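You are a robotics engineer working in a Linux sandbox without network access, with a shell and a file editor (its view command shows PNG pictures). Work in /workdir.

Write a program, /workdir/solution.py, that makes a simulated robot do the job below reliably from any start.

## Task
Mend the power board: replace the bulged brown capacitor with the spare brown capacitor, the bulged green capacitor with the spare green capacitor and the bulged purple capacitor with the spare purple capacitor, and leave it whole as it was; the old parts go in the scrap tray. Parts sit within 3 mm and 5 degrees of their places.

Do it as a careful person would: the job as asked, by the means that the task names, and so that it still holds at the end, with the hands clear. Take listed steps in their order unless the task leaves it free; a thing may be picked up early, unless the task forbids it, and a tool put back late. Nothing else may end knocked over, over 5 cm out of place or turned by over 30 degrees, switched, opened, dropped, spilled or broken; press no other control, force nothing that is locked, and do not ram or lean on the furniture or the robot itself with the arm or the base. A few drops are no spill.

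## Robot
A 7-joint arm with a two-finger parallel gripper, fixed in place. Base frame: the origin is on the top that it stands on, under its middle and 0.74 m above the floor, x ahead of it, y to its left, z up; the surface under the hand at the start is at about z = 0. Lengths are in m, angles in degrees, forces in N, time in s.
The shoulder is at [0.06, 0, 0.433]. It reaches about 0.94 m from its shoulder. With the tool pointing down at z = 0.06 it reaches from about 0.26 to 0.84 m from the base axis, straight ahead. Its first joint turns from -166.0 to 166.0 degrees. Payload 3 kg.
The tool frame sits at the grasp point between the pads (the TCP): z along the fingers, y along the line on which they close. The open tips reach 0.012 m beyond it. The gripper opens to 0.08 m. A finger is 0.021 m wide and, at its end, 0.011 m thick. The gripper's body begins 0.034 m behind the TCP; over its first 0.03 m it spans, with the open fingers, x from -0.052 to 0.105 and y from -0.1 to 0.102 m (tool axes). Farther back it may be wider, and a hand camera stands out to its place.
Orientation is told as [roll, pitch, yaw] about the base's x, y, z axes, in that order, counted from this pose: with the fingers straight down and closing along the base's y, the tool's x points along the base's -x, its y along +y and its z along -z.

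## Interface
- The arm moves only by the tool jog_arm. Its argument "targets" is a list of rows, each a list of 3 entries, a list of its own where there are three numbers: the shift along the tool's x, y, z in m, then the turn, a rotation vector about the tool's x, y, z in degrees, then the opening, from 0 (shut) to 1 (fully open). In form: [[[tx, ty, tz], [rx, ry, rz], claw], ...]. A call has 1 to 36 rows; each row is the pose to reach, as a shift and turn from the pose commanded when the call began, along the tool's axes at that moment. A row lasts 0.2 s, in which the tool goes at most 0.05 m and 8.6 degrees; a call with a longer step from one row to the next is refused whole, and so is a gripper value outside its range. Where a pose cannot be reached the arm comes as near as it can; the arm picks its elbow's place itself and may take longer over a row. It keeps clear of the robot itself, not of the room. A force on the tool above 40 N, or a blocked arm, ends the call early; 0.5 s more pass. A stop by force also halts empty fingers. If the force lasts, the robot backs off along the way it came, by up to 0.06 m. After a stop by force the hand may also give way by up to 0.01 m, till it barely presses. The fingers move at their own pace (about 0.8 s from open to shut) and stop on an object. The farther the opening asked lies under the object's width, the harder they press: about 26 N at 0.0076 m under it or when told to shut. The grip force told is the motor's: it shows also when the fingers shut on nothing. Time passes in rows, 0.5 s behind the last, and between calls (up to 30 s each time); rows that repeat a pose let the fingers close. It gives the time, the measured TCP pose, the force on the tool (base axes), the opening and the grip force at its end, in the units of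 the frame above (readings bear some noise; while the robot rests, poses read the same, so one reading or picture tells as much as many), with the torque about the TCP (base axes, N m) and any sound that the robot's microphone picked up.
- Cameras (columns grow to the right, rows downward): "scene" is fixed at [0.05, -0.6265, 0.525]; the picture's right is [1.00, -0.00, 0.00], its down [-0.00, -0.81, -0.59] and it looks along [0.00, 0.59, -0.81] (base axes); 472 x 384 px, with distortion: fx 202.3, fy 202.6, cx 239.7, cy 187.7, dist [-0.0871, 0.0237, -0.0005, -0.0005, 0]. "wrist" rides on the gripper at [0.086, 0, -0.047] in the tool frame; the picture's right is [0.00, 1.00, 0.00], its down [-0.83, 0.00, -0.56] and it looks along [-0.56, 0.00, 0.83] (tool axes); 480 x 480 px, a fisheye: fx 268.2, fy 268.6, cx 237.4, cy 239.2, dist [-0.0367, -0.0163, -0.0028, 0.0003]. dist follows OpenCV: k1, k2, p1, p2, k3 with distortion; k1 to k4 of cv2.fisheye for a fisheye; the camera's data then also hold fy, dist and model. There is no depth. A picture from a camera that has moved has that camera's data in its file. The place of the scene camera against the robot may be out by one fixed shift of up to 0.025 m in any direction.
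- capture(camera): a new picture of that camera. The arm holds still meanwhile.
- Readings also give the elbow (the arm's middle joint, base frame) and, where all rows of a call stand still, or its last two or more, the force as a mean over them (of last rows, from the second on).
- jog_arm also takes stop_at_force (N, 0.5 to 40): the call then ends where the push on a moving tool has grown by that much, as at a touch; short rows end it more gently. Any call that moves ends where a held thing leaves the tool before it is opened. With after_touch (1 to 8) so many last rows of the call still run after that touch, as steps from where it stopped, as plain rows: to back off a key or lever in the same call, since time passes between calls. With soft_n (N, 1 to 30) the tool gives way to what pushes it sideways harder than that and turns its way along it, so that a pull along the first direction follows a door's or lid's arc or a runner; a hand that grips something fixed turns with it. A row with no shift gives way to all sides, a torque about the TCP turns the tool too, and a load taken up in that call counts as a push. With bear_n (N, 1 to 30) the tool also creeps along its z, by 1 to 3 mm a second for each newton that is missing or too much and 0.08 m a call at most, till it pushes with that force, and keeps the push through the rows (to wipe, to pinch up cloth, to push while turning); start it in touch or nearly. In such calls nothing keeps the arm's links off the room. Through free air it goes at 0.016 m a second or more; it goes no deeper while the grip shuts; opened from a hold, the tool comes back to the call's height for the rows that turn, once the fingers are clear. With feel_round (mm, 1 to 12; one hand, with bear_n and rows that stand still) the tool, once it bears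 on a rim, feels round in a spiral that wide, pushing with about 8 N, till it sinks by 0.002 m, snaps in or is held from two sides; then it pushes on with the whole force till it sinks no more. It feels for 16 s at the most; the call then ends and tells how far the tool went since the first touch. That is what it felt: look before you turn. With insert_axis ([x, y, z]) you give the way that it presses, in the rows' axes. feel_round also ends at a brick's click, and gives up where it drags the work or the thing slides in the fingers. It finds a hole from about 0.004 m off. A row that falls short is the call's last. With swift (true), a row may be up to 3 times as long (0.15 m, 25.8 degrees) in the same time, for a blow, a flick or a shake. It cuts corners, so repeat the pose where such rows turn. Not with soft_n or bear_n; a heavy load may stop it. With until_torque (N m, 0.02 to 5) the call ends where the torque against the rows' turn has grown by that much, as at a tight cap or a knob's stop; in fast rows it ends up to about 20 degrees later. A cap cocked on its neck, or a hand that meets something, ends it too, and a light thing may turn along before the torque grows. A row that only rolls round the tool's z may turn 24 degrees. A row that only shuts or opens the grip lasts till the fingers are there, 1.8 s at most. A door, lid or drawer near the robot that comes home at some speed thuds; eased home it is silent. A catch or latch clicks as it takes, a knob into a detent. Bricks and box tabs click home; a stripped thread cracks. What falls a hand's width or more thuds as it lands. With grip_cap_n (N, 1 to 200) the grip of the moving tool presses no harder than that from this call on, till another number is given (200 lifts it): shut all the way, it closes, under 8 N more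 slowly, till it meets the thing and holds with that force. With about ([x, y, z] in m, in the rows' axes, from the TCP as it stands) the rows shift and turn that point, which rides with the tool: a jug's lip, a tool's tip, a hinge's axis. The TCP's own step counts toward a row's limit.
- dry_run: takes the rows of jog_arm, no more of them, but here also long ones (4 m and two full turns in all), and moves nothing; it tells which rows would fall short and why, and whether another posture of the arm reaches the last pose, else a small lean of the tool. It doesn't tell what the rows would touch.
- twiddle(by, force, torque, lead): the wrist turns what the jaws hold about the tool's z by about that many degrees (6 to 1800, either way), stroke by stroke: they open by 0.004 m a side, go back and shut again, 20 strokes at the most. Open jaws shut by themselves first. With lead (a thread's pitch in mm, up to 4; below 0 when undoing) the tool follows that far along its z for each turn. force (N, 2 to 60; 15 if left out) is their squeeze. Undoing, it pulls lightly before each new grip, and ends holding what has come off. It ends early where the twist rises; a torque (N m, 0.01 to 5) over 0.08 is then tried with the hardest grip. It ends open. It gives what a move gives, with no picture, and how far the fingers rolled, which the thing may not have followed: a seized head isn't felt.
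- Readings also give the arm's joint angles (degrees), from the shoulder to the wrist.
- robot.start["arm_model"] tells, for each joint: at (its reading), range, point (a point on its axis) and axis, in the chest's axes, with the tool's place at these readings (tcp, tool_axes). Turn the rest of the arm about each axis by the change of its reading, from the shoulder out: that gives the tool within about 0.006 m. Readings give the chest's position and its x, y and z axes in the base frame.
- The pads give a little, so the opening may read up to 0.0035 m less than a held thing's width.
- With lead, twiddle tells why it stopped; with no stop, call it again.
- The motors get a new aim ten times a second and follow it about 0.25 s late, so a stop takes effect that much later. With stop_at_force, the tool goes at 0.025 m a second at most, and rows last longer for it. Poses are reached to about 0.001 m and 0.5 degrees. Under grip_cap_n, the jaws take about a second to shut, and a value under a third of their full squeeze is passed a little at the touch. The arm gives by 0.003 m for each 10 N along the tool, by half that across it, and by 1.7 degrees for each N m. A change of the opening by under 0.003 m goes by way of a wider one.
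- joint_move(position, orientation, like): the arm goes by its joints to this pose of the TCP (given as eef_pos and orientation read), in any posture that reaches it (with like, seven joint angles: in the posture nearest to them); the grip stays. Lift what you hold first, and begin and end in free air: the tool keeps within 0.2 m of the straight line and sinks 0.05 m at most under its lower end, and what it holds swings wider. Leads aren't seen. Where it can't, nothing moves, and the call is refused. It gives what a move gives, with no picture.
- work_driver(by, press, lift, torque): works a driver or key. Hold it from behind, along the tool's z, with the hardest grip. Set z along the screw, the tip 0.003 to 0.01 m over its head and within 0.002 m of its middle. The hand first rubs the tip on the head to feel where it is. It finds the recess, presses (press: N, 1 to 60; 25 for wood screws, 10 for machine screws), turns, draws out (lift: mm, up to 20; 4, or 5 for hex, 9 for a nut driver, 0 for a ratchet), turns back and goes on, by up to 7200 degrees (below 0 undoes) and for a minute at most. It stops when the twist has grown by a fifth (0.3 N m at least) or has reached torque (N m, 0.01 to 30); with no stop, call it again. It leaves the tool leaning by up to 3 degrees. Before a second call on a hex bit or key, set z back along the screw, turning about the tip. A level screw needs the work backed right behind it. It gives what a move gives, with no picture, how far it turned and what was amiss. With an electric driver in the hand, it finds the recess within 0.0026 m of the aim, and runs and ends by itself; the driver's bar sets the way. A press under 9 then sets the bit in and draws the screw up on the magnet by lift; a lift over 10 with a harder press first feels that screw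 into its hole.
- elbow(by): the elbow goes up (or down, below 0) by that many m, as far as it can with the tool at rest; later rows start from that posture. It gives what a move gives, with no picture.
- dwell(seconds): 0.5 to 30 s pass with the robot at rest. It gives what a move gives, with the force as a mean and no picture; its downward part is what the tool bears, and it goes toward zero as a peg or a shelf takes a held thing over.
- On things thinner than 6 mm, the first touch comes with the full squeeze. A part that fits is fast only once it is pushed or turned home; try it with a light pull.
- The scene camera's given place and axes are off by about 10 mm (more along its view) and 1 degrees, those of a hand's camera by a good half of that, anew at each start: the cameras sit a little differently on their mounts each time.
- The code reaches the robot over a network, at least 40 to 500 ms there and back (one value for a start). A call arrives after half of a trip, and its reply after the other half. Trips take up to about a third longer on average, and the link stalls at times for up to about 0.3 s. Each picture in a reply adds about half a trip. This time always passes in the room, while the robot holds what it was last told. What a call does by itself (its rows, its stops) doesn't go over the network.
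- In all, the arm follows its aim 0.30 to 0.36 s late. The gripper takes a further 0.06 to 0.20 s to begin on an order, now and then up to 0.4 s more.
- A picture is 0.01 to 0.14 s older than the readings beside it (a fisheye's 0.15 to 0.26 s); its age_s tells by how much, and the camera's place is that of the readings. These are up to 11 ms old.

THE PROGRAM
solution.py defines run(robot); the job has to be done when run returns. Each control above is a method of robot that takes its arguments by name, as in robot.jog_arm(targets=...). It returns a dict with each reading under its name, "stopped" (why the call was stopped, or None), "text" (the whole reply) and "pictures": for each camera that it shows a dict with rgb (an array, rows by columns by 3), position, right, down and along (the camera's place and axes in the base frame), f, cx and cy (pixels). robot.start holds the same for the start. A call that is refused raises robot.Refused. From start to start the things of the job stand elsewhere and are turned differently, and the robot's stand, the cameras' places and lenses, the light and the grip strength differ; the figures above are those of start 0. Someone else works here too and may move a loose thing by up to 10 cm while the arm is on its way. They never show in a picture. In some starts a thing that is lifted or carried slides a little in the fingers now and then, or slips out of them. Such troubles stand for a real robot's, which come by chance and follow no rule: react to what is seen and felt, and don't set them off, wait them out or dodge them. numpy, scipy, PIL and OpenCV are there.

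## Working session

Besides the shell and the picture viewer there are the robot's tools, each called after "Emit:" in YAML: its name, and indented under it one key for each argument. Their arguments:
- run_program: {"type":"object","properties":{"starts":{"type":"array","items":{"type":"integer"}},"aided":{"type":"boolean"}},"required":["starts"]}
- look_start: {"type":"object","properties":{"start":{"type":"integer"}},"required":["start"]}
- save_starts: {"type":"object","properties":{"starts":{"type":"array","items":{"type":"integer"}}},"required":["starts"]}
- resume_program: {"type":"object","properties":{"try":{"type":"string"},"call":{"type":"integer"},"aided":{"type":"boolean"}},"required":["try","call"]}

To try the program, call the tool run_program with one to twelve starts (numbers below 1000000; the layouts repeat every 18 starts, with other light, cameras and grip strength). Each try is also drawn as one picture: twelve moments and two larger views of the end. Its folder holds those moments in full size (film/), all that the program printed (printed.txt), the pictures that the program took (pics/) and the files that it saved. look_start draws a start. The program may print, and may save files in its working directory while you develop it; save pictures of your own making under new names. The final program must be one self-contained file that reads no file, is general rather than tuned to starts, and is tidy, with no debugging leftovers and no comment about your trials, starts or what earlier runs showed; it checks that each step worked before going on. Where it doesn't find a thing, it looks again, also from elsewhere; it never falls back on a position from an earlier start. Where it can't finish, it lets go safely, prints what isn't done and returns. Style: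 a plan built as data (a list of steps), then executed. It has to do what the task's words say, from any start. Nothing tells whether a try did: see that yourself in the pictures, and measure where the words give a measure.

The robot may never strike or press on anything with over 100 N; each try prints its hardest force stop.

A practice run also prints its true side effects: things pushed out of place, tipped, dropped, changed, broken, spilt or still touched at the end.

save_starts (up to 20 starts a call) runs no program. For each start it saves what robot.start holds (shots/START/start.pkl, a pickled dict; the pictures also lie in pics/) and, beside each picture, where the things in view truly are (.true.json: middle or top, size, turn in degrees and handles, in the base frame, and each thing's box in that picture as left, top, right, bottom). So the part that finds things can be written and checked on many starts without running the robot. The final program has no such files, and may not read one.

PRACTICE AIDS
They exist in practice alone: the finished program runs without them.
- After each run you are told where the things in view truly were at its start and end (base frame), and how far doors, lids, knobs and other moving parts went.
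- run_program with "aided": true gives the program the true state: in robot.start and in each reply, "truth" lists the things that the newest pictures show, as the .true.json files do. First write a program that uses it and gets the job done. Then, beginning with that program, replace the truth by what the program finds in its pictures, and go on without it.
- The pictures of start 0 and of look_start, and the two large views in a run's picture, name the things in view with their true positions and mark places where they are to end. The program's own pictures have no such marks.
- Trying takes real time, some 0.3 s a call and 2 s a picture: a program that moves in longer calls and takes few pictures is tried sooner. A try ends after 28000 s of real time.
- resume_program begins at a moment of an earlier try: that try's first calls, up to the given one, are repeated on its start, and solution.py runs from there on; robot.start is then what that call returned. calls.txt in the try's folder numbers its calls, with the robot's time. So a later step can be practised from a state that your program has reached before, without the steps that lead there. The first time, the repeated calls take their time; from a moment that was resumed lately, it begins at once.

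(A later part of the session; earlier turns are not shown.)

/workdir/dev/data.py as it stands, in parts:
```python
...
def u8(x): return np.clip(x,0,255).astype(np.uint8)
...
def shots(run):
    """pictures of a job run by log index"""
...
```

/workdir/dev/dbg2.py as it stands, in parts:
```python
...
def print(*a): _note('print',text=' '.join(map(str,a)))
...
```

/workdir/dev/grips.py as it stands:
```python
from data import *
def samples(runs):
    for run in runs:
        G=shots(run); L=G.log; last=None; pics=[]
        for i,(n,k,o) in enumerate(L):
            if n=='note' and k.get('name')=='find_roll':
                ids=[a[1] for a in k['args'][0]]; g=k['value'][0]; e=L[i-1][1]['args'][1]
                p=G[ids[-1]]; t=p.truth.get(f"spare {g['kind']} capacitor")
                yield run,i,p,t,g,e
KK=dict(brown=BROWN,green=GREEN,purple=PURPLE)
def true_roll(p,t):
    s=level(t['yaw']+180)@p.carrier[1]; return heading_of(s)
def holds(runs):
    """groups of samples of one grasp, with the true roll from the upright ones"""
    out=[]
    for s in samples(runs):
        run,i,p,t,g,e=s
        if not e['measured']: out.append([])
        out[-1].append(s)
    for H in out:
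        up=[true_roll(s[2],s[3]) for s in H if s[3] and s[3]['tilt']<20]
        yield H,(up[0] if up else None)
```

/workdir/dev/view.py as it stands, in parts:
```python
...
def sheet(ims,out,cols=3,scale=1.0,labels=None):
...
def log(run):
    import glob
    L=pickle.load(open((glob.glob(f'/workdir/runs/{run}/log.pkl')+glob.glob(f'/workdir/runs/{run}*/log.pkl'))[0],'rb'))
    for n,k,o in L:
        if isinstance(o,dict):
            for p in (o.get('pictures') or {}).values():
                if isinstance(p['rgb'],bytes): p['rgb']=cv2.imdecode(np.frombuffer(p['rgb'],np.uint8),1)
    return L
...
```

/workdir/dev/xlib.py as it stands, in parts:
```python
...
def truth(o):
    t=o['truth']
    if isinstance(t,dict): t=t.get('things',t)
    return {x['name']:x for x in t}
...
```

Emit:
run_program:
  starts: [2,9,12,5,6,7]
  aided: true

```text
start 2: the program ran to its end; ended at 650 s after 581 calls; force stops 0; side effects: none; picture: runs/029_start2/film.png
truly, at the start (base frame, m): dead power board middle [0.304, -0.003, 0.031], turned -19.0 degrees; spare brown capacitor middle [0.698, -0.089, 0.009], turned 180.0 degrees; spare green capacitor middle [0.484, -0.149, 0.023], turned -55.0 degrees; spare purple capacitor middle [0.632, -0.053, 0.006], turned -173.0 degrees; bulged brown capacitor middle [0.264, -0.028, 0.045], turned -19.0 degrees; bulged green capacitor middle [0.349, -0.016, 0.041], turned -19.0 degrees; bulged purple capacitor middle [0.368, -0.063, 0.039], turned -19.0 degrees; scrap top [0.57, 0.069, 0.004], turned -24.0 degrees; repair leaflet middle [0.472, 0.301, 0.133], turned -5.0 degrees; scrap tray middle [0.57, 0.069, 0.014], turned -24.0 degrees; dust blower middle [0.735, 0.213, 0.059], turned 180.0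 degrees; dusting brush middle [0.73, 0.283, 0.065], turned 180.0 degrees; spares tray middle [0.552, -0.136, 0.007], turned 6.0 degrees; swab tube middle [0.805, 0.213, 0.047], turned 0.0 degrees; orange plug middle [0.216, 0.228, 0.009], turned 0.0 degrees
truly, at the end (base frame, m): dead power board middle [0.304, -0.003, 0.031], turned -19.0 degrees; spare brown capacitor middle [0.264, -0.027, 0.043], turned -19.0 degrees; spare green capacitor middle [0.349, -0.016, 0.04], turned -19.0 degrees; spare purple capacitor middle [0.368, -0.063, 0.038], turned -19.0 degrees; bulged brown capacitor middle [0.58, 0.08, 0.013], turned -149.0 degrees; bulged purple capacitor middle [0.538, 0.056, 0.01], turned -165.0 degrees; scrap top [0.57, 0.069, 0.004], turned -24.0 degrees; scrap tray middle [0.57, 0.069, 0.014], turned -24.0 degrees; spares tray middle [0.553, -0.135, 0.007], turned 6.0 degrees; orange plug middle [0.216, 0.228, 0.009], turned 0.0 degrees; repair leaflet middle [0.472, 0.301, 0.133], turned -5.0 degrees; red plug middle [0.181, 0.228, 0.009], turned 0.0 degrees; purple plug middle [0.146, 0.228, 0.009], turned 0.0 degrees; pink plug middle [0.111, 0.228, 0.009], turned 0.0 degrees; orange lead middle [0.216, 0.341, 0.006]; red lead middle [0.181, 0.341, 0.006]
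12 of 12 cpu 45 ['the arm finds no clear way there', 'the legs of the spare brown capacitor do not go in']

start 9: the program ran to its end; ended at 686 s after 465 calls; force stops 0; side effects: none; picture: runs/029_start9/film.png
truly, at the start (base frame, m): dead power board middle [0.3, 0.088, 0.031], turned -4.0 degrees; spare brown capacitor middle [0.506, 0.004, 0.009], turned -36.0 degrees; spare green capacitor middle [0.576, 0.04, 0.023], turned -70.0 degrees; spare purple capacitor middle [0.457, -0.018, 0.006], turned -90.0 degrees; bulged brown capacitor middle [0.268, 0.054, 0.045], turned -4.0 degrees; bulged green capacitor middle [0.346, 0.086, 0.041], turned -4.0 degrees; bulged purple capacitor middle [0.377, 0.046, 0.039], turned -4.0 degrees; scrap top [0.525, 0.175, 0.004], turned 0.0 degrees; spares tray middle [0.607, 0.006, 0.007], turned 2.0 degrees
truly, at the end (base frame, m): dead power board middle [0.3, 0.088, 0.031], turned -4.0 degrees; spare brown capacitor middle [0.268, 0.054, 0.043], turned -4.0 degrees; spare green capacitor middle [0.346, 0.086, 0.04], turned -4.0 degrees; spare purple capacitor middle [0.377, 0.046, 0.038], turned -4.0 degrees; bulged brown capacitor middle [0.487, 0.199, 0.013], turned 175.0 degrees; bulged green capacitor middle [0.556, 0.211, 0.012], turned 48.0 degrees; bulged purple capacitor middle [0.553, 0.16, 0.01], turned -116.0 degrees; scrap top [0.525, 0.175, 0.004], turned 0.0 degrees; scrap tray middle [0.525, 0.175, 0.014], turned 0.0 degrees; repair leaflet middle [0.474, 0.378, 0.133], turned -5.0 degrees; orange plug middle [0.216, 0.328, 0.009], turned 0.0 degrees; red plug middle [0.181, 0.328, 0.009], turned 0.0 degrees; purple plug middle [0.146, 0.328, 0.009], turned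 0.0 degrees; spares tray middle [0.63, -0.033, 0.007], turned -10.0 degrees; pink plug middle [0.111, 0.328, 0.009], turned 0.0 degrees; white plug middle [0.076, 0.328, 0.009], turned 0.0 degrees
12 of 12 cpu 39 ['the foam has moved']

start 12: the program ran to its end; ended at 137 s after 82 calls; force stops 2, the hardest at 66 N; side effects: flush door lever is still touched; picture: runs/029_start12/film.png
truly, at the start (base frame, m): dead power board middle [0.276, -0.156, 0.031], turned -77.0 degrees; spare brown capacitor middle [0.419, -0.527, 0.009], turned 133.0 degrees; spare green capacitor middle [0.382, -0.328, 0.023], turned -107.0 degrees; spare purple capacitor middle [0.43, -0.353, 0.006], turned -4.0 degrees; bulged brown capacitor middle [0.234, -0.135, 0.045], turned -77.0 degrees; bulged green capacitor middle [0.289, -0.2, 0.041], turned -77.0 degrees; bulged purple capacitor middle [0.259, -0.242, 0.039], turned -77.0 degrees; scrap top [0.517, -0.274, 0.004], turned -32.0 degrees; spares tray middle [0.395, -0.39, 0.007], turned -45.0 degrees; scrap tray middle [0.517, -0.274, 0.014], turned -32.0 degrees
truly, at the end (base frame, m): dead power board middle [0.276, -0.156, 0.031], turned -77.0 degrees; spare brown capacitor middle [0.419, -0.527, 0.009], turned 133.0 degrees; spare green capacitor middle [0.382, -0.328, 0.023], turned -107.0 degrees; spare purple capacitor middle [0.43, -0.353, 0.006], turned -4.0 degrees; bulged brown capacitor middle [0.234, -0.135, 0.045], turned -77.0 degrees; bulged green capacitor middle [0.289, -0.2, 0.041], turned -77.0 degrees; bulged purple capacitor middle [0.259, -0.242, 0.039], turned -77.0 degrees; scrap top [0.517, -0.274, 0.004], turned -32.0 degrees; lead tray middle [0.366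, 0.258, 0.004], turned -45.0 degrees; door middle [-0.063, 0.786, 0.259], turned to 0.1 degrees (shut 0.0, open 100.0)
truly, parts that move: door turns from 0 (shut) to 100 (open) degrees: -0 at the start, -0 to 0.1 on the way, 0.1 at the end
2 of 12 cpu 44 ['the arm was stopped on its way', 'the arm was stopped on its way', 'the arm was stopped on its way', 'the arm was stopped on its way', 'the arm was stopped on its way', 'the arm was stopped on its way', 'the arm was stopped on its way', 'Not done: find the spare brown capacitor; find the spare green capacitor; find the spare purple capacitor; put the bulged brown capacitor in the scrap tray; seat the spare brown capacitor; put the bulged green capacitor in the scrap tray; seat the spare green capacitor; put the bulged purple capacitor in the scrap tray; seat the spare purple capacitor; check the mended board']

start 5: the program ran to its end; ended at 636 s after 424 calls; force stops 0; side effects: none; picture: runs/029_start5/film.png
truly, at the start (base frame, m): dead power board middle [0.297, 0.108, 0.031], turned -24.0 degrees; spare brown capacitor middle [0.459, -0.021, 0.009], turned -19.0 degrees; spare green capacitor middle [0.724, 0.064, 0.008], turned 37.0 degrees; spare purple capacitor middle [0.422, -0.048, 0.006], turned -91.0 degrees; bulged brown capacitor middle [0.255, 0.087, 0.045], turned -24.0 degrees; bulged green capacitor middle [0.34, 0.091, 0.041], turned -24.0 degrees; bulged purple capacitor middle [0.356, 0.043, 0.039], turned -24.0 degrees; scrap top [0.589, 0.175, 0.004], turned -9.0 degrees; spares tray middle [0.562, 0.011, 0.007], turned 5.0 degrees
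truly, at the end (base frame, m): dead power board middle [0.297, 0.108, 0.031], turned -24.0 degrees; spare brown capacitor middle [0.255, 0.087, 0.043], turned -24.0 degrees; spare green capacitor middle [0.34, 0.091, 0.04], turned -24.0 degrees; spare purple capacitor middle [0.356, 0.043, 0.038], turned -24.0 degrees; scrap top [0.589, 0.175, 0.004], turned -9.0 degrees; spares tray middle [0.562, 0.011, 0.007], turned 5.0 degrees; scrap tray middle [0.589, 0.175, 0.014], turned -9.0 degrees; orange plug middle [0.216, 0.328, 0.009], turned 0.0 degrees; repair leaflet middle [0.476, 0.38, 0.133], turned 5.0 degrees; red plug middle [0.181, 0.328, 0.009], turned 0.0 degrees; purple plug middle [0.146, 0.328, 0.009], turned 0.0 degrees; pink plug middle [0.111, 0.328, 0.009], turned 0.0 degrees; white plug middle [0.076, 0.328, 0.009], turned 0.0 degrees; orange lead middle [0.216, 0.441, 0.006]; green plug middle [0.041, 0.328, 0.009], turned 0.0 degrees; red lead middle [0.181, 0.441, 0.006]
12 of 12 cpu 34 []

start 6: the program ran to its end; ended at 228 s after 305 calls; force stops 0; side effects: none; picture: runs/029_start6/film.png
truly, at the start (base frame, m): dead power board middle [0.328, 0.121, 0.031], turned -22.0 degrees; spare brown capacitor middle [0.579, 0.069, 0.009], turned -22.0 degrees; spare green capacitor middle [0.619, -0.068, 0.008], turned 172.0 degrees; spare purple capacitor middle [0.391, -0.032, 0.006], turned -15.0 degrees; bulged brown capacitor middle [0.287, 0.099, 0.045], turned -22.0 degrees; bulged green capacitor middle [0.371, 0.106, 0.041], turned -22.0 degrees; bulged purple capacitor middle [0.389, 0.058, 0.039], turned -22.0 degrees; scrap top [0.599, 0.162, 0.004], turned 2.0 degrees; scrap tray middle [0.599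, 0.162, 0.014], turned 2.0 degrees; repair leaflet middle [0.483, 0.385, 0.133], turned 4.0 degrees; spares tray middle [0.555, 0.003, 0.007], turned 0.0 degrees; dust blower middle [0.735, 0.313, 0.059], turned 180.0 degrees
truly, at the end (base frame, m): dead power board middle [0.328, 0.121, 0.031], turned -22.0 degrees; spare brown capacitor middle [0.579, 0.069, 0.009], turned -22.0 degrees; spare green capacitor middle [0.619, -0.068, 0.008], turned 172.0 degrees; spare purple capacitor middle [0.391, -0.032, 0.006], turned -15.0 degrees; bulged brown capacitor middle [0.291, -0.08, 0.009], turned -180.0 degrees; bulged green capacitor middle [0.371, 0.106, 0.041], turned -22.0 degrees; bulged purple capacitor middle [0.389, 0.058, 0.039], turned -22.0 degrees; scrap top [0.599, 0.162, 0.004], turned 2.0 degrees; spares tray middle [0.555, 0.003, 0.007], turned 0.0 degrees; scrap tray middle [0.599, 0.162, 0.014], turned 2.0 degrees
5 of 12 cpu 36 ['the arm finds no clear way there', 'the arm finds no clear way there', 'the arm finds no clear way there', 'the arm finds no clear way there', 'the arm finds no clear way there', 'the arm finds no clear way there', 'the arm finds no clear way there', 'Not done: put the bulged brown capacitor in the scrap tray; seat the spare brown capacitor; put the bulged green capacitor in the scrap tray; seat the spare green capacitor; put the bulged purple capacitor in the scrap tray; seat the spare purple capacitor; check the mended board']

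start 7: the program ran to its end; ended at 558 s after 507 calls; force stops 0; side effects: none; picture: runs/029_start7/film.png
truly, at the start (base frame, m): dead power board middle [0.298, 0.02, 0.031], turned -13.0 degrees; spare brown capacitor middle [0.697, -0.048, 0.009], turned -95.0 degrees; spare green capacitor middle [0.68, -0.182, 0.008], turned -118.0 degrees; spare purple capacitor middle [0.778, -0.008, 0.007], turned -16.0 degrees; bulged brown capacitor middle [0.26, -0.008, 0.045], turned -13.0 degrees; bulged green capacitor middle [0.343, 0.012, 0.041], turned -13.0 degrees; bulged purple capacitor middle [0.368, -0.033, 0.039], turned -13.0 degrees; scrap top [0.526, 0.048, 0.004], turned 13.0 degrees; repair leaflet middle [0.472, 0.282, 0.133], turned 6.0 degrees; scrap tray middle [0.526, 0.048, 0.014], turned 13.0 degrees; dusting brush middle [0.73, 0.283, 0.065], turned 180.0 degrees; dust blower middle [0.735, 0.213, 0.059], turned -180.0 degrees; orange plug middle [0.216, 0.228, 0.009], turned 0.0 degrees; red plug middle [0.181, 0.228, 0.009], turned 0.0 degrees; orange lead middle [0.216, 0.341, 0.006]; red lead middle [0.181, 0.341, 0.006]
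truly, at the end (base frame, m): dead power board middle [0.298, 0.02, 0.031], turned -13.0 degrees; spare brown capacitor middle [0.26, -0.008, 0.043], turned -13.0 degrees; spare green capacitor middle [0.343, 0.012, 0.04], turned -13.0 degrees; spare purple capacitor middle [0.368, -0.033, 0.038], turned -13.0 degrees; bulged brown capacitor middle [0.508, 0.026, 0.013], turned 165.0 degrees; bulged green capacitor middle [0.545, 0.045, 0.012], turned -164.0 degrees; bulged purple capacitor middle [0.507, 0.056, 0.01], turned 105.0 degrees; scrap top [0.527, 0.047, 0.004], turned 12.0 degrees; scrap tray middle [0.527, 0.047, 0.014], turned 12.0 degrees; spares tray middle [0.525, -0.096, 0.007], turned -2.0 degrees; repair leaflet middle [0.472, 0.282, 0.133], turned 6.0 degrees; orange plug middle [0.216, 0.228, 0.009], turned 0.0 degrees; red plug middle [0.181, 0.228, 0.009], turned 0.0 degrees; purple plug middle [0.146, 0.228, 0.009], turned 0.0 degrees; pink plug middle [0.111, 0.228, 0.009], turned 0.0 degrees; orange lead middle [0.216, 0.341, 0.006]
12 of 12 cpu 42 []
```

```bash
cd /workdir/dev; python tr.py 029_start12 0 75 | cut -c1-190; cat > t.py <<'EOF'
from data import *
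L=log('029_start12')
for i,(n,k,o) in enumerate(L[:70]):
    if n=='joint_move': print(i,np.round(k['like']),o['joint angles'] if isinstance(o,dict) else o, o['elbow'] if isinstance(o,dict) else '')
EOF
python t.py
```

```text
1 == look_over_table ()
2   c1 t1 jog_a  [ 333.4 -370.7  359.8] [0 0 0] F [ 0.6  0.  -0.2] op80.2  
3   capture
4   c3 t4 jog_a  [ 464.9 -272.6  360.5] [0 0 0] F [-1.   0.6  0.3] op80.2  
5 == survey (0)
7   c5 t6 joint  [ 456.1 -228.4  365.1] [ 0 28 18] F [ 0.   0.2 -0.1] op80.2  
9   capture
11   c9 t10 joint  [ 330.1 -102.6  364.8] [  0  28 -17] F [-0.5 -0.1  0.2] op80.2  
13   capture
15   c13 t14 joint  [ 595.2 -367.9  365. ] [ 0 28 58] F [0.3 0.1 0.4] op80.2  
17   capture
18     find_slab block([ 279.6 -162.4] 103.9)
19     find_slab block([ 399.3 -392.8] 135.5)
20     find_slab block([ 520.6 -277.8] 148.4)
21 >>> Done: find the board, the trays and the leaflet
22 == calibrate_camera ()
23   dry: would fall short: row 1 (row 1: joint 4 at its end (1 is at the shoulder); short by 0.024 m and 1.0 degrees; another posture of the arm reaches the la
24   c17 t18 joint  [ 600.5 -370.6  394.7] [ 0 28 58] F [-0.2  0.  -0.1] op80.2  
25   c18 t20 joint  [ 676.4 -144.7  292.8] [-12  -7  85] F [-0.2 -0.5 -0.1] op80.2  
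26   c19 t23 joint  [ 585.  -104.6  228.6] [-25   1  84] F [-0.4  0.2  0.5] op80.2  
27   c20 t25 joint  [ 301.6 -124.6  222.3] [ 0 34 84] F [ 0.2 -0.1  0.4] op80.2  
28   c21 t26 joint  [ 285.3 -118.   192.4] [ 0 34 84] F [0.1 0.4 0.1] op80.2  
30   capture
31   dry: would fall short: row 1 (row 1: the arm would meet the robot's body; short by 0.054 m and 110.0 degrees; another posture of the arm reaches the last p
32   c25 t31 joint  [ 384.1 -201.4  176.1] [  8  28 120] F [ 0.3 -0.3 -0.6] op80.2  
33   c26 t33 joint  [ 431.1 -214.2  151.2] [  6  20 151] F [-0.4  0.3  1.2] op80.2  
34   c27 t36 joint  [ 394.4 -188.3  147. ] [   0   16 -178] F [0.  0.  0.4] op80.2  
35   c28 t38 joint  [ 274.4 -164.7  151. ] [   0   15 -146] F [ 1.1 -0.9 -0.2] op80.2  
37   capture
38   dry: would fall short: row 1 (row 1: joint 5, 6 at its end (1 is at the shoulder); short by 0.013 m and 66.0 degrees; another posture of the arm reaches th
39   c32 t43 joint  [ 309.3 -202.6  137.3] [  0   5 140] F [-0.3  0.3  0.2] op80.2  
40   c33 t45 joint  [ 311.4 -206.8  135. ] [ 6  9 67] F [ 0.7 -0.3 -0.2] op80.2  
41   c34 t47 joint  [ 298.4 -165.2  139.7] [ 0 20 -6] F [-0.1  0.3 -1.4] op80.2  
43   capture
45   c38 t52 joint  [ 363.  -182.6  143.6] [ 11   2 -28] F [0.4 1.3 0.4] op80.2  
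46   c39 t54 joint  [ 340.  -209.4  144.9] [  9  -7 -53] F [ 0.5 -0.7 -0.5] op80.2  
47   c40 t57 joint  [ 272.4 -137.5  148.3] [  0   0 -76] F [ 0.4  0.4 -1. ] op80.2  
49   capture
51   c44 t62 joint  [ 264.9 -140.4  127.5] [   3    1 -146] F [-0.4 -0.1 -0.8] op80.2  
52   c45 t64 joint  [ 274.3 -157.3  123.5] [  0  10 144] F [ 0.1 -0.1 -0.5] op80.2  
54   capture
55     find_slab block([ 276.7 -155.6] 103.0)
56     find_slab block([ 394.3 -390. ] 134.8)
57     find_slab block([ 517.7 -274.3] 147.5)
58 >>> Done: measure the board and find the bulged capacitors
59 == find_spare (brown)
60 == inspect ((spare brown) [129.6 351.    9. ])
61   dry: would fall short: row 1 (row 1: the arm would meet the robot's body; short by 0.498 m and 22.0 degrees; another posture of the arm reaches the last po
62   dry: would fall short: row 1 (row 1: the arm would meet the robot's body; short by 0.471 m and 37.0 degrees; another posture of the arm reaches the last po
63   dry: would fall short: row 1 (row 1: the arm would meet the robot's body; short by 0.347 m and 122.0 degrees; no clear posture reaches the last pose from h
64   dry: would fall short: row 1 (row 1: the arm would meet the robot's body; short by 0.427 m and 70.0 degrees; another posture of the arm reaches the last po
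65   dry: would fall short: row 1 (row 1: the arm would meet the robot's body; short by 0.394 m and 94.0 degrees; another posture of the arm reaches the last po
66   c53 t83 joint  [347.7 115.8 127. ] [   0   12 -153] F [-0.3  0.6 -0.9] op80.2  
67   c54 t86 joint  [192.4 304.9 132.8] [   0   14 -104] F [1.1 0.4 0.4] op80.2  the arm was blocked (forearm on something outside); the commanded pose
68 >>> the arm was stopped on its way
69 == recover ()
71 == find_spare (brown)
72 == inspect ((spare brown) [129.6 351.    9. ])
73   dry: would fall short: row 1 (row 1: joint 5, 7 at its end (1 is at the shoulder); short by 0.045 m and 42.0 degrees; another posture of the arm reaches th
74   dry: would fall short: row 1 (row 1: the arm would meet the robot's body; short by 0.053 m and 32.0 degrees; another posture of the arm reaches the last po
75   dry: would fall short: row 1 (row 1: the arm would meet the robot's body; short by 0.003 m and 3.0 degrees; no clear posture reaches the last pose from her
7 [-22.   1.  -1. 125. -18.  76. -33.] [-38.0, 1.3, 15.2, 125.6, -18.6, 75.7, -32.5] [0.1374, -0.0361, 0.7464]
11 [-21. -23.   1. 150.  -1.  81.  -2.] [-21.5, -22.9, 1.6, 150.3, -1.0, 80.6, -2.6] [0.0162, 0.019, 0.7554]
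15 [-26.  23.  -1.  99. -31.  64. -71.] [-24.2, 22.8, -4.1, 98.9, -29.4, 64.1, -71.4] [0.2371, -0.0873, 0.6932]
24 [-24.  22.  -4.  96. -29.  68. -73.] [-24.0, 22.0, -4.0, 95.7, -28.6, 67.6, -73.3] [0.2357, -0.0854, 0.6944]
25 [  -2.   20.  -13.  116.   23.   35. -116.] [-3.7, 20.4, -10.9, 116.0, 22.1, 34.9, -114.7] [0.2457, -0.0283, 0.7017]
26 [  20.   19.  -21.  136.   75.    2. -158.] [16.1, 18.4, -17.7, 136.8, 73.0, 1.7, -156.7] [0.2334, 0.0265, 0.7101]
27 [  42.   18.  -30.  157.  128.  -30. -201.] [43.0, 17.7, -31.1, 156.7, 128.3, -29.8, -201.7] [0.2084, 0.0794, 0.7132]
28 [  48.   24.  -31.  159.  126.  -23. -192.] [49.4, 24.9, -32.7, 158.7, 128.5, -22.7, -194.8] [0.2216, 0.1192, 0.6899]
32 [  19.   23.  -23.  159.   68.  -21. -188.] [22.1, 23.6, -26.4, 159.0, 66.2, -19.5, -185.9] [0.2547, 0.0401, 0.6936]
33 [ -11.   22.  -14.  159.    7.  -19. -181.] [-10.5, 21.7, -14.5, 158.5, 7.1, -18.9, -180.5] [0.2468, -0.0575, 0.6952]
34 [ -41.   20.   -5.  159.  -53.  -17. -173.] [-42.1, 19.7, -3.5, 158.9, -51.8, -16.4, -175.0] [0.1926, -0.1273, 0.7044]
35 [ -71.   18.    4.  158. -114.  -15. -166.] [-72.2, 18.1, 5.3, 159.0, -112.7, -14.3, -168.0] [0.1208, -0.1654, 0.7079]
39 [ -61.   15.    5.  160.  -82.   -0. -115.] [-59.6, 15.2, 3.9, 159.8, -82.7, 0.0, -113.6] [0.1473, -0.1375, 0.7177]
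40 [-49.  12.   4. 161. -51.  14. -61.] [-49.9, 12.4, 5.0, 160.7, -51.8, 14.4, -60.8] [0.1582, -0.1082, 0.7225]
41 [-37.   9.   3. 162. -21.  28.  -8.] [-40.7, 9.6, 6.5, 161.6, -22.0, 28.3, -6.7] [0.1652, -0.0824, 0.7319]
45 [-45.  12.  14. 159.  32.  14. -34.] [-45.0, 12.4, 14.6, 158.8, 31.6, 14.1, -33.7] [0.1776, -0.0865, 0.7233]
46 [-48.  15.  22. 156.  87.   0. -62.] [-48.8, 15.2, 22.6, 155.9, 87.4, -0.1, -62.4] [0.1892, -0.0965, 0.7184]
47 [-52.  18.  30. 153. 141. -14. -89.] [-53.6, 17.8, 32.3, 154.1, 137.8, -14.1, -85.2] [0.1914, -0.1038, 0.7097]
51 [-29.  18.   8. 156. 142.  -5. -18.] [-29.4, 17.9, 7.4, 155.6, 142.2, -4.7, -18.6] [0.2193, -0.0796, 0.7099]
52 [ -5.  18. -17. 157. 146.   5.  50.] [-4.8, 18.0, -17.2, 157.0, 145.0, 4.6, 50.6] [0.2322, -0.0352, 0.7109]
66 [ 42.  19.  -8. 151. 141.   2.  46.] [41.5, 18.9, -8.1, 151.2, 141.6, 2.2, 45.6] [0.1995, 0.1098, 0.7068]
67 [ 88.  20.   0. 146. 138.   0.  41.] [78.7, 18.5, -2.6, 148.7, 141.3, 1.4, 39.6] [0.1009, 0.1742, 0.7066]
```

View /workdir/runs/029_start12/film.png

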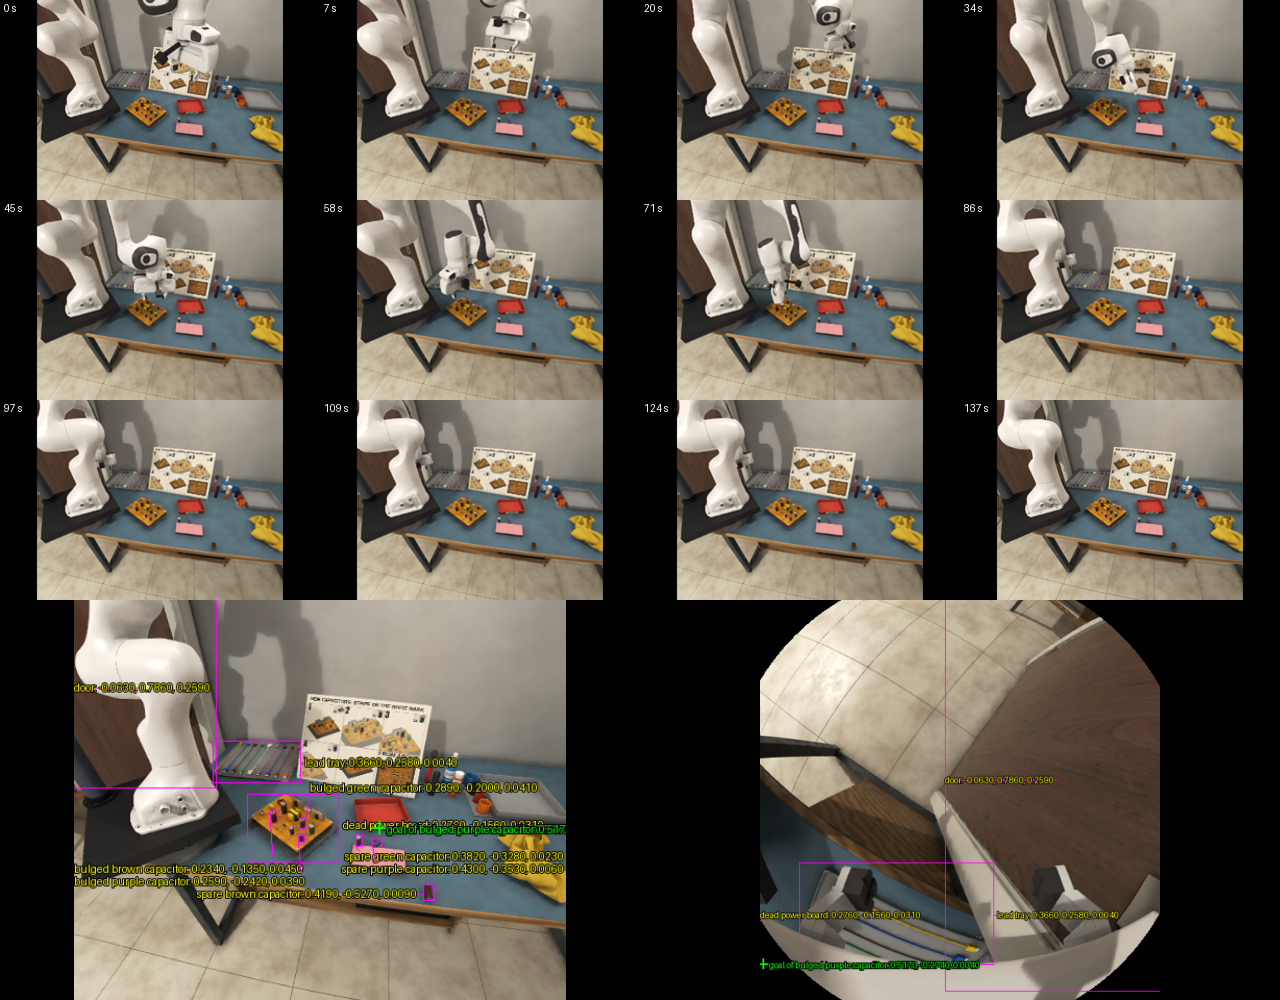

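```bash
cd /workdir/dev && python tr.py 029_start6 100 175 | cut -c1-250 | tail -32; echo; python tr.py 029_start9 -q | grep -v dry | cut -c1-170 | sed -n '/take_spare (green)/,/Done: seat the spare green/p'
```

```text
143 joint_move REFUSED it found no way there; nothing moved
144 joint_move REFUSED it found no way there; nothing moved
145 joint_move REFUSED it found no way there; nothing moved
146 joint_move REFUSED it found no way there; nothing moved
147 joint_move REFUSED it found no way there; nothing moved
148 >>> the arm finds no clear way there
149 == recover ()
151 == take_out_old (brown)
152 == scrap_old (brown)
153   dry: would fall short: row 1 (row 1: joint 6, 7 at its end (1 is at the shoulder); short by 0.122 m and 69.0 degrees; another posture of the arm reaches th
154 joint_move REFUSED it found no way there; nothing moved
155 joint_move REFUSED it found no way there; nothing moved
156 joint_move REFUSED it found no way there; nothing moved
157   dry: would fall short: row 1 (row 1: joint 5, 6 at its end (1 is at the shoulder); short by 0.051 m and 7.0 degrees; another posture of the arm reaches the
158 joint_move REFUSED it found no way there; nothing moved
159 joint_move REFUSED it found no way there; nothing moved
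160 joint_move REFUSED it found no way there; nothing moved
161   dry: would fall short: row 1 (row 1: joint 6, 7 at its end (1 is at the shoulder); short by 0.089 m and 37.0 degrees; another posture of the arm reaches th
162 joint_move REFUSED it found no way there; nothing moved
163 joint_move REFUSED it found no way there; nothing moved
164 joint_move REFUSED it found no way there; nothing moved
165   dry: would fall short: row 1 (row 1: joint 6, 7 at its end (1 is at the shoulder); short by 0.051 m and 14.0 degrees; another posture of the arm reaches th
166 joint_move REFUSED it found no way there; nothing moved
167 joint_move REFUSED it found no way there; nothing moved
168 joint_move REFUSED it found no way there; nothing moved
169 joint_move REFUSED it found no way there; nothing moved
170 joint_move REFUSED it found no way there; nothing moved
171 joint_move REFUSED it found no way there; nothing moved
172 joint_move REFUSED it found no way there; nothing moved
173 joint_move REFUSED it found no way there; nothing moved
174 joint_move REFUSED it found no way there; nothing moved
175 joint_move REFUSED it found no way there; nothing moved

284 == take_spare (green)
285 == pick_up ((spare green))
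286 == find_stripe ((spare green))
302     fit_can (can(green [576.2  40.6  25.4] U) 0.562)
303     stripe_of [-342.   939.7    0. ]
312     fit_can (can(green [576.1  40.8  25.4] U) 0.542)
316 == lever_out (can(green [576.1  40.8  25.4] U) [  27.7 -999.6   -0. ])
323 == stand_spare_up (green)
326     locate_grip (grip([-0.1 -0.  -3.9] l0.1 r-110.0) 0.675)
327     find_roll (grip([-0.1 -0.  -3.9] l0.1 r-113.6) 0.813)
328 == turn_spare_for_socket (green)
329 == stand_in_foam ()
335 == find_again (foam)
340     find_slab None
341 == survey (0)
355     find_slab block([629.9 -32.8] 169.9)
356 >>> the foam has moved
357 == recover ()
359 == take_spare (green)
360 == stand_spare_up (green)
361 == turn_spare_for_socket (green)
362 == stand_in_foam ()
367     find_holes ([630.5 -33.1  13. ] 0.494)
368     find_holes ([630.8 -33.3  13. ] 0.351)
369     find_holes ([589.6 -25.6  13. ] 0.332)
370     find_holes ([589.7 -25.8  13. ] 0.495)
371     find_holes ([672.3 -40.6  13. ] 0.472)
372     find_holes ([672.1 -40.8  13. ] 0.338)
373 == plug (foam ((0 0) (0.04 0)) (0 180))
379     locate_grip (grip([-0.1  0.  -3.8] l-0.5 r-113.6) 0.596)
380     find_roll (grip([-0.1  0.  -3.8] l-0.5 r-113.5) 0.835)
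384     locate_grip (grip([-0.1  0.1 -3.8] l-0.8 r-113.5) 0.593)
385     find_roll (grip([-0.1  0.1 -3.8] l-0.8 r-113.4) 0.834)
386     find_holes ([630.4 -33.4  13. ] 0.588)
387 == push_in (([630.3 -33.6  34.2] (3, 3)) foam)
392 == pick_up ((spare green))
413     fit_can (can(green [630.3 -33.4  25.5] U) 0.594)
420     locate_grip (grip([ 0.4  0.  -2.6] l-0.2 r-165.0) 0.569)
421     find_roll (grip([ 0.4  0.  -2.6] l-0.2 r-163.8) 0.824)
422 == seat_spare (green)
423 == plug (board ((0.046 0.002)) (180))
432     locate_grip (grip([ 0.4 -0.  -2.6] l-0.1 r-163.8) 0.586)
433     find_roll (grip([ 0.4 -0.  -2.6] l-0.1 r-163.9) 0.844)
437     locate_grip (grip([ 0.4  0.  -2.6] l-0.3 r-163.9) 0.597)
438     find_roll (grip([ 0.4  0.  -2.6] l-0.3 r-163.9) 0.838)
439     find_holes ([345.7  86.4  29.8] 0.907)
440 == push_in (([345.3  86.3  52.2] (3, 3)) board)
443   c328 t480 jog_a {'bear_n': 10, 'feel_round': 3} [345.6  86.2  52. ] [   0    0 -168] F [0.  0.6 0.5] op15.0 snap stopped in row 3: it sank and bears again, or is he
448     lid_at (0.000789 0.569)
454     stripe_of [-1000.     0.     0.]
455 >>> Done: seat the spare green capacitor
```

```bash
cd /workdir/dev && python tr.py 029_start2 -q | grep -v -e dry -e REFUSED | cut -c1-210 | sed -n '/take_spare (brown)/,/Done: seat the spare brown/p' | head -90
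```

```text
166 == take_spare (brown)
167 == pick_up ((spare brown))
175     fit_can (can(brown [ 690.8 -159.9    8.9] -104) 0.834)
180 == stand_spare_up (brown)
181 == lay_at_edge ()
193 == take_by_top ((spare brown))
194 == find_stripe ((spare brown))
208     fit_can (can(brown [ 258.4 -175.3    9.5] -92) 0.745)
209     stripe_of [ 642.6  -16.9 -766. ]
220     fit_can (can(brown [ 258.4 -172.4    9.5] -90) 0.67)
229     locate_grip (grip([-3.2  0.1 -6. ] l-0.8 r140.0) 0.575)
230     find_roll (grip([-3.2  0.1 -6. ] l-0.8 r100.1) 0.885)
231 == turn_spare_for_socket (brown)
233 == seat_spare (brown)
234 == plug (board ((-0.03 -0.036)) (180))
251 >>> the arm finds no clear way there
252 == recover ()
254 == take_spare (brown)
255 == stand_spare_up (brown)
256 == turn_spare_for_socket (brown)
257 == stand_in_foam ()
262     find_holes ([ 551.9 -136.6   13. ] 0.338)
263     find_holes ([ 551.9 -136.5   13. ] 0.224)
264     find_holes ([ 510.5 -140.4   13. ] 0.224)
265     find_holes ([ 510.5 -140.3   13. ] 0.306)
266     find_holes ([ 593.8 -132.8   13. ] 0.326)
267     find_holes ([ 593.8 -132.7   13. ] 0.224)
268 == plug (foam ((0 0) (0.04 0)) (0 180))
274     locate_grip (grip([-3.2  0.2 -5.9] l-1.1 r100.1) 0.599)
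275     find_roll (grip([-3.2  0.2 -5.9] l-1.1 r99.9) 0.898)
279     locate_grip (grip([-3.2  0.2 -6. ] l-1.1 r99.9) 0.602)
280     find_roll (grip([-3.2  0.2 -6. ] l-1.1 r99.8) 0.899)
281     find_holes ([ 551.2 -136.7   13. ] 0.499)
282 == push_in (([ 552.3 -139.8   39.1] (3, 3)) foam)
289     locate_grip (grip([-3.2  0.1 -6. ] l-0.9 r99.8) 0.602)
290     find_roll (grip([-3.2  0.1 -6. ] l-0.9 r99.6) 0.901)
291     find_holes ([ 551.5 -136.6   13. ] 0.542)
292 == push_in (([ 552.9 -141.3   39.1] (3, 3)) foam)
299     locate_grip (grip([-3.2  0.1 -6. ] l-1.0 r99.6) 0.625)
300     find_roll (grip([-3.2  0.1 -6. ] l-1.0 r99.7) 0.902)
301     find_holes ([ 551.7 -137.    13. ] 0.514)
302 == push_in (([ 552.2 -138.6   39. ] (3, 3)) foam)
309     locate_grip (grip([-3.2  0.2 -6. ] l-1.0 r99.7) 0.618)
310     find_roll (grip([-3.2  0.2 -6. ] l-1.0 r99.6) 0.901)
311     find_holes ([ 551.5 -136.6   13. ] 0.502)
312 == push_in (([ 551.  -140.2   39. ] (3, 3)) foam)
319     locate_grip (grip([-3.2  0.1 -6. ] l-1.1 r99.6) 0.624)
320     find_roll (grip([-3.2  0.1 -6. ] l-1.1 r99.7) 0.899)
321     find_holes ([ 551.6 -136.6   13. ] 0.535)
322 == push_in (([ 554.1 -139.4   39. ] (3, 3)) foam)
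329     locate_grip (grip([-3.2  0.1 -6. ] l-1.1 r99.7) 0.617)
330     find_roll (grip([-3.2  0.1 -6. ] l-1.1 r99.6) 0.902)
331     find_holes ([ 551.7 -136.8   13. ] 0.543)
332 == push_in (([ 553.4 -142.9   39.1] (3, 3)) foam)
339     locate_grip (grip([-3.2  0.1 -6. ] l-1.0 r99.6) 0.615)
340     find_roll (grip([-3.2  0.1 -6. ] l-1.0 r99.6) 0.902)
341     find_holes ([ 552.3 -136.9   13. ] 0.474)
342 == push_in (([ 552.5 -137.1   39. ] (3, 3)) foam)
347 == put_down ()
357 >>> the legs of the spare brown capacitor do not go in
358 == recover ()
361 == take_spare (brown)
362 == pick_up ((spare brown))
363 == inspect ((spare brown) [ 198.6 -173.3   12.3])
373     fit_can (can(brown [ 199.3 -179.2    8.6] 88) 0.868)
391     fit_can (can(brown [ 199.3 -180.6    8.6] -91) 0.847)
396 == stand_spare_up (brown)
397 == lay_at_edge ()
407 == take_by_top ((spare brown))
408 == find_stripe ((spare brown))
422     fit_can (can(brown [ 257.9 -174.2    9.6] -92) 0.743)
423     stripe_of [-573.1   22.8 -819.2]
434     fit_can (can(brown [ 258.1 -171.6    9.6] -90) 0.663)
443     locate_grip (grip([-3.3  0.1 -5.1] l-0.7 r-145.0) 0.586)
444     find_roll (grip([-3.3  0.1 -5.1] l-0.7 r-178.7) 0.889)
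445 == turn_spare_for_socket (brown)
447 == seat_spare (brown)
448 == plug (board ((-0.03 -0.036)) (180))
457     locate_grip (grip([-3.3  0.1 -5.2] l-1.0 r-178.7) 0.629)
458     find_roll (grip([-3.3  0.1 -5.2] l-1.0 r-178.7) 0.883)
462     locate_grip (grip([-3.3  0.1 -5.2] l-1.0 r-178.7) 0.624)
463     find_roll (grip([-3.3  0.1 -5.2] l-1.0 r-178.8) 0.886)
464     find_holes ([264.3 -27.9  29.8] 0.868)
465 == push_in (([267.6 -28.9  56.6] (3, 3)) board)
468   c335 t384 jog_a {'bear_n': 10, 'feel_round': 3} [267.4 -28.5  56.7] [  0   1 161] F [-0.2  0.5  1.3] op16.9 snap stopped in row 3: it sank and bears again, or is held from two sides; 
473     lid_at (0.000615 0.55)
481     stripe_of [-906.3  422.6    0. ]
482 >>> Done: seat the spare brown capacitor
```

```bash
cd /workdir/dev && python tr.py 029_start6 90 128 | cut -c1-200 | grep -v REFUSED | tail -14; python tr.py 029_start2 281 294 | cut -c1-170; cat > t.py <<'EOF'
from grips import *
L=log('029_start6'); last=None; c=0
for i,(n,k,o) in enumerate(L):
    if isinstance(o,dict) and 'joint angles' in o: last=o
    if n=='joint_move' and isinstance(o,str):
        c+=1
        if c<9: print(i,last['joint angles'],np.round(k['like']),np.round(k['position'],3),np.round(k['orientation']))
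L=log('029_start2'); c=0
for i,(n,k,o) in enumerate(L):
    if isinstance(o,dict) and 'joint angles' in o: last=o
    if n=='joint_move' and isinstance(o,str):
        print(i,last['joint angles'],np.round(last['eef_pos'],3),np.round(last['orientation']),'->',np.round(k['like']),np.round(k['position'],3),np.round(k['orientation']))
G=shots('029_start9')
for i in G.ids:
    if 310<i<345: print(i,[(t['centre'],t['yaw'],t['tilt']) for n,t in G[i].truth.items() if n=='spares tray'])
EOF
python t.py
```

```text
104   c77 t105 joint  [354.4  60.3  96.9] [-1  2 87] F [-0.4  0.   0.9] op25.9  
105   c78 t107 joint  [286.8  98.8 101.6] [  0   0 129] F [0.  0.2 0.9] op25.9  
108   capture
109   c82 t110 jog_a  [286.3  98.5  87.6] [  0   0 129] F [-0.2 -0.3  0.6] op25.9  
110   c83 t112 jog_a {'stop_at_force': 4.0} [286.3  97.3  56.7] [  0   0 129] F [ 0.5 -0.8  0.2] op25.9  
111   c84 t113 jog_a  [286.7  97.5  56.7] [  0   0 129] F [ 2.4  1.3 -0.3] op16.9  
112   c85 t115 jog_a  [287.1  98.4  71.9] [  0   0 129] F [-0.1  0.3 -0.5] op16.9 pop 
113   c86 t117 jog_a  [287.3  98.4 108.1] [  0   0 129] F [ 0.5 -0.5 -0.2] op16.9  
115   capture
116     find_holes ([286.5  98.8  29.8] 0.841)
117 == scrap_old (brown)
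119   c90 t122 joint  [299.8 101.5 137.9] [  0   0 128] F [ 0.9 -0.7  0. ] op16.9  
123   dry: would fall short: row 1 (row 1: joint 6, 7 at its end (1 is at the shoulder); short by 0.089 m and 37.0 degrees; another posture of the arm reaches th
127   dry: would fall short: row 1 (row 1: joint 6, 7 at its end (1 is at the shoulder); short by 0.122 m and 69.0 degrees; another posture of the arm reaches th
281     find_holes ([ 551.2 -136.7   13. ] 0.499)
282 == push_in (([ 552.3 -139.8   39.1] (3, 3)) foam)
283   c201 t231 jog_a {'stop_at_force': 4.0} [ 552.6 -139.9   47. ] [  0   1 105] F [-0.6  0.4 -0.4] op16.9  
284   c202 t232 jog_a {'stop_at_force': 3.0} [ 552.5 -140.    45. ] [  0   1 105] F [0.  0.7 0. ] op16.9  stopped in row 3: the force on the tool changed by as much as wa
285   c203 t233 jog_a  [ 552.1 -139.6   57.5] [  0   1 105] F [-0.1 -0.3 -0.1] op16.9  
286   c204 t234 jog_a {'stop_at_force': 6.0} [ 552.  -140.5   61.6] [  0   2 105] F [ 0.1 -0.8  1. ] op16.9  
288   capture
289     locate_grip (grip([-3.2  0.1 -6. ] l-0.9 r99.8) 0.602)
290     find_roll (grip([-3.2  0.1 -6. ] l-0.9 r99.6) 0.901)
291     find_holes ([ 551.5 -136.6   13. ] 0.542)
292 == push_in (([ 552.9 -141.3   39.1] (3, 3)) foam)
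293   c207 t237 jog_a {'stop_at_force': 4.0} [ 552.7 -140.7   48.6] [  0   2 105] F [-0.4  0.2  0.6] op16.9  
294   c208 t238 jog_a {'stop_at_force': 3.0} [ 552.9 -141.5   45.1] [  0   2 105] F [ 0.4 -0.4  0.8] op16.9  stopped in row 3: the force on the tool changed by as much as
120 [49.5, 20.9, -40.8, 156.8, -117.3, -15.1, 0.1] [ 33.  27. -20. 140. -58.   4. -37.] [0.517 0.136 0.129] [-11.  14. 109.]
121 [49.5, 20.9, -40.8, 156.8, -117.3, -15.1, 0.1] [ 28.  22. -14. 143. -54.   7. -43.] [0.509 0.14  0.147] [-10.  12. 110.]
122 [49.5, 20.9, -40.8, 156.8, -117.3, -15.1, 0.1] [ 28.  22. -14. 143. -54.   7. -43.] [0.509 0.14  0.147] [-10.  12. 110.]
124 [49.5, 20.9, -40.8, 156.8, -117.3, -15.1, 0.1] [ 34.  28. -21. 141. -58.   2.   9.] [0.504 0.138 0.117] [-16.   1.  66.]
125 [49.5, 20.9, -40.8, 156.8, -117.3, -15.1, 0.1] [ 28.  22. -14. 143. -54.   7.   2.] [0.51  0.14  0.147] [-16.   1.  66.]
126 [49.5, 20.9, -40.8, 156.8, -117.3, -15.1, 0.1] [ 28.  22. -14. 143. -54.   7.   2.] [0.509 0.14  0.147] [-16.   1.  66.]
128 [49.5, 20.9, -40.8, 156.8, -117.3, -15.1, 0.1] [ 32.  28. -19. 141. -61.   2.  33.] [0.5   0.139 0.114] [-15.  -5.  44.]
129 [49.5, 20.9, -40.8, 156.8, -117.3, -15.1, 0.1] [ 25.  23. -12. 142. -55.   7.  25.] [0.51  0.142 0.144] [-15.  -5.  44.]
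241 [-11.6, 7.0, -1.7, 141.3, -115.9, 7.6, 46.7] [ 0.543 -0.059  0.255] [-35.  -6.  56.] -> [ -24.   22.    1.  159. -143.    2.   39.] [ 0.264 -0.031  0.101] [ 0.  1. 81.]
243 [-13.3, 8.4, -7.1, 154.0, -113.9, 2.0, 25.5] [ 0.417 -0.059  0.181] [-19.   2.  68.] -> [ -24.   22.    1.  159. -143.    2.   39.] [ 0.264 -0.031  0.101] [ 0.  1. 81.]
244 [-13.3, 8.4, -7.1, 154.0, -113.9, 2.0, 25.5] [ 0.417 -0.059  0.181] [-19.   2.  68.] -> [ -29.   22.    4.  160. -138.    3.   32.] [ 0.264 -0.031  0.101] [ 0.  1. 81.]
246 [-12.7, 6.8, -13.1, 164.0, -103.3, 0.4, 3.4] [ 0.342 -0.051  0.162] [-9.  4. 74.] -> [ -29.   22.    4.  160. -138.    3.   32.] [ 0.264 -0.031  0.101] [ 0.  1. 81.]
247 [-12.7, 6.8, -13.1, 164.0, -103.3, 0.4, 3.4] [ 0.342 -0.051  0.162] [-9.  4. 74.] -> [ -4.   4. -23. 171. -80.   1. -25.] [ 0.318 -0.045  0.158] [-4.  4. 77.]
248 [-12.7, 6.8, -13.1, 164.0, -103.3, 0.4, 3.4] [ 0.342 -0.051  0.162] [-9.  4. 74.] -> [ -32.   22.    5.  161. -136.    4.   29.] [ 0.264 -0.031  0.101] [ 0.  1. 81.]
249 [-12.7, 6.8, -13.1, 164.0, -103.3, 0.4, 3.4] [ 0.342 -0.051  0.162] [-9.  4. 74.] -> [-10.   4. -19. 172. -88.   1. -18.] [ 0.302 -0.045  0.157] [-4.  4. 77.]
250 [-12.7, 6.8, -13.1, 164.0, -103.3, 0.4, 3.4] [ 0.342 -0.051  0.162] [-9.  4. 74.] -> [ -8.   4. -19. 172. -84.   1. -22.] [ 0.31  -0.046  0.157] [-4.  4. 77.]
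476 [19.6, 20.9, -9.8, 160.7, 140.5, 3.4, 17.3] [ 0.268 -0.03   0.107] [   2.    1. -147.] -> [ 19.  20. -10. 161. 143.   2. -38.] [ 0.267 -0.031  0.112] [  2.  -1. -96.]
625 [2.5, 27.4, -21.3, 139.3, -147.5, -17.7, -163.3] [ 0.37  -0.063  0.126] [ -0.  -0. -64.] -> [  -1.   28.   -6.  137.  -82.   -1. -139.] [0.527 0.027 0.122] [  11.    9. -144.]
311 [([0.607, 0.006, 0.007], 2.0, 0)]
321 [([0.603, 0.003, 0.036], -4.0, 3)]
325 [([0.602, 0.003, 0.053], -4.0, 7)]
333 [([0.635, -0.043, 0.11], -4.0, 3)]
339 [([0.627, -0.04, 0.134], -6.0, 22)]
```

```bash
cd /workdir/dev && python tr.py 029_start9 310 345 | cut -c1-170 | grep -v dry; cat > t.py <<'EOF'
from grips import *
G=shots('029_start9'); L=G.log
for i in range(312,322):
    n,k,o=L[i]
    if n=='jog_arm': print(i,o['torque'],len(k['targets']))
ids=[311,321,325,333]
for i in ids: print(G[i].truth['spare green capacitor'])
sheet([u8(G[i].rgb) for i in ids],'../v/a.png',4,0.8,ids)
G=shots('029_start2'); L=G.log
j=[i for i,(n,k,o) in enumerate(L) if n=='note' and k.get('name')=='lever_out'][0]
for i in range(j-2,j+7):
    n,k,o=L[i]
    if n=='jog_arm': print(i,o['torque'],len(k['targets']),o['orientation'])
    if n=='capture': print([(t['centre'],t['yaw'],t['tilt']) for n,t in G[i].truth.items() if n=='spares tray'])
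EOF
python t.py
```

```text
311   capture
312     fit_can (can(green [576.1  40.8  25.4] U) 0.542)
313   c239 t368 jog_a  [576.5  40.4  64.8] [  0   0 180] F [ 0.1  0.9 -0.1] op23.8  
314   c240 t371 jog_a {'stop_at_force': 4.0} [576.2  41.2  34.7] [  0   0 180] F [ 0.9 -0.9  0.7] op23.8  
315   c241 t372 jog_a  [576.2  41.2  34.7] [  0   0 180] F [ 0.4 -0.2  0.5] op14.9  
316 == lever_out (can(green [576.1  40.8  25.4] U) [  27.7 -999.6   -0. ])
317   c242 t374 jog_a  [576.9  32.   39.7] [ -25    0 -180] F [0.  4.1 8.7] op18.9  
318   c243 t376 jog_a  [577.2  28.7  49.5] [ -26    0 -180] F [ 0.3 -1.8  2.1] op17.1  
319   c244 t378 jog_a  [575.5  40.1  64.6] [   0    0 -180] F [-0.8 -0.8 -1.1] op14.8  
321   capture
322   c247 t381 jog_a  [575.4  40.4  84.2] [   0    0 -180] F [ 0.  -0.6 -1. ] op14.8  
323 == stand_spare_up (green)
325   capture
326     locate_grip (grip([-0.1 -0.  -3.9] l0.1 r-110.0) 0.675)
327     find_roll (grip([-0.1 -0.  -3.9] l0.1 r-113.6) 0.813)
328 == turn_spare_for_socket (green)
329 == stand_in_foam ()
331   c251 t386 joint  [602.   -6.  138.3] [   0   15 -180] F [-0.7 -0.2 -0.8] op14.8  
333   capture
334   c254 t389 jog_a  [602.1  -4.8 167.9] [   0   15 -180] F [ 0.3 -0.7 -0.7] op14.8  
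335 == find_again (foam)
337   c256 t392 joint  [586.2  -6.1 252.1] [  0  28 180] F [-0.1  0.1 -1.1] op14.8  
339   capture
340     find_slab None
341 == survey (0)
343   c260 t397 joint  [540.2  78.3 290.9] [  0  15 144] F [ 0.3  0.6 -0.6] op14.8  
344   c261 t399 joint  [472.1 103.3 368.4] [  0  28 102] F [-0.1  0.4 -0.5] op14.8  
313 [0.04, 0.03, -0.04] 1
314 [0.0, 0.01, -0.02] 6
315 [0.0, 0.01, 0.0] 1
317 [-0.4, 0.02, 0.04] 7
318 [-0.3, -0.01, 0.01] 3
319 [0.08, 0.02, 0.02] 4
{'name': 'spare green capacitor', 'centre': [0.576, 0.04, 0.023], 'size': [0.016, 0.016, 0.031], 'yaw': -70.0, 'tilt': 1, 'foot_top_z': [0.007, 0.038]}
{'name': 'spare green capacitor', 'centre': [0.576, 0.04, 0.054], 'size': [0.016, 0.016, 0.031], 'yaw': -66.0, 'tilt': 1, 'foot_top_z': [0.038, 0.07]}
{'name': 'spare green capacitor', 'centre': [0.576, 0.041, 0.074], 'size': [0.016, 0.016, 0.031], 'yaw': -66.0, 'tilt': 1, 'foot_top_z': [0.058, 0.089]}
{'name': 'spare green capacitor', 'centre': [0.605, -0.006, 0.127], 'size': [0.016, 0.016, 0.031], 'yaw': -67.0, 'tilt': 14, 'foot_top_z': [0.109, 0.144]}
558 [-0.02, 0.0, -0.01] 6 [0.0, -0.1, 99.9]
559 [-0.03, 0.07, 0.0] 1 [0.1, -0.1, 99.9]
561 [0.03, -0.53, 0.0] 8 [24.9, 0.2, 100.1]
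562 [0.01, -0.15, -0.01] 3 [25.6, 0.0, 100.2]
563 [0.0, 0.0, 0.01] 4 [-0.3, 0.0, 99.9]
[([0.553, -0.135, 0.007], 6.0, 0)]
566 [0.03, -0.01, 0.0] 2 [-0.1, 0.0, 99.9]
```

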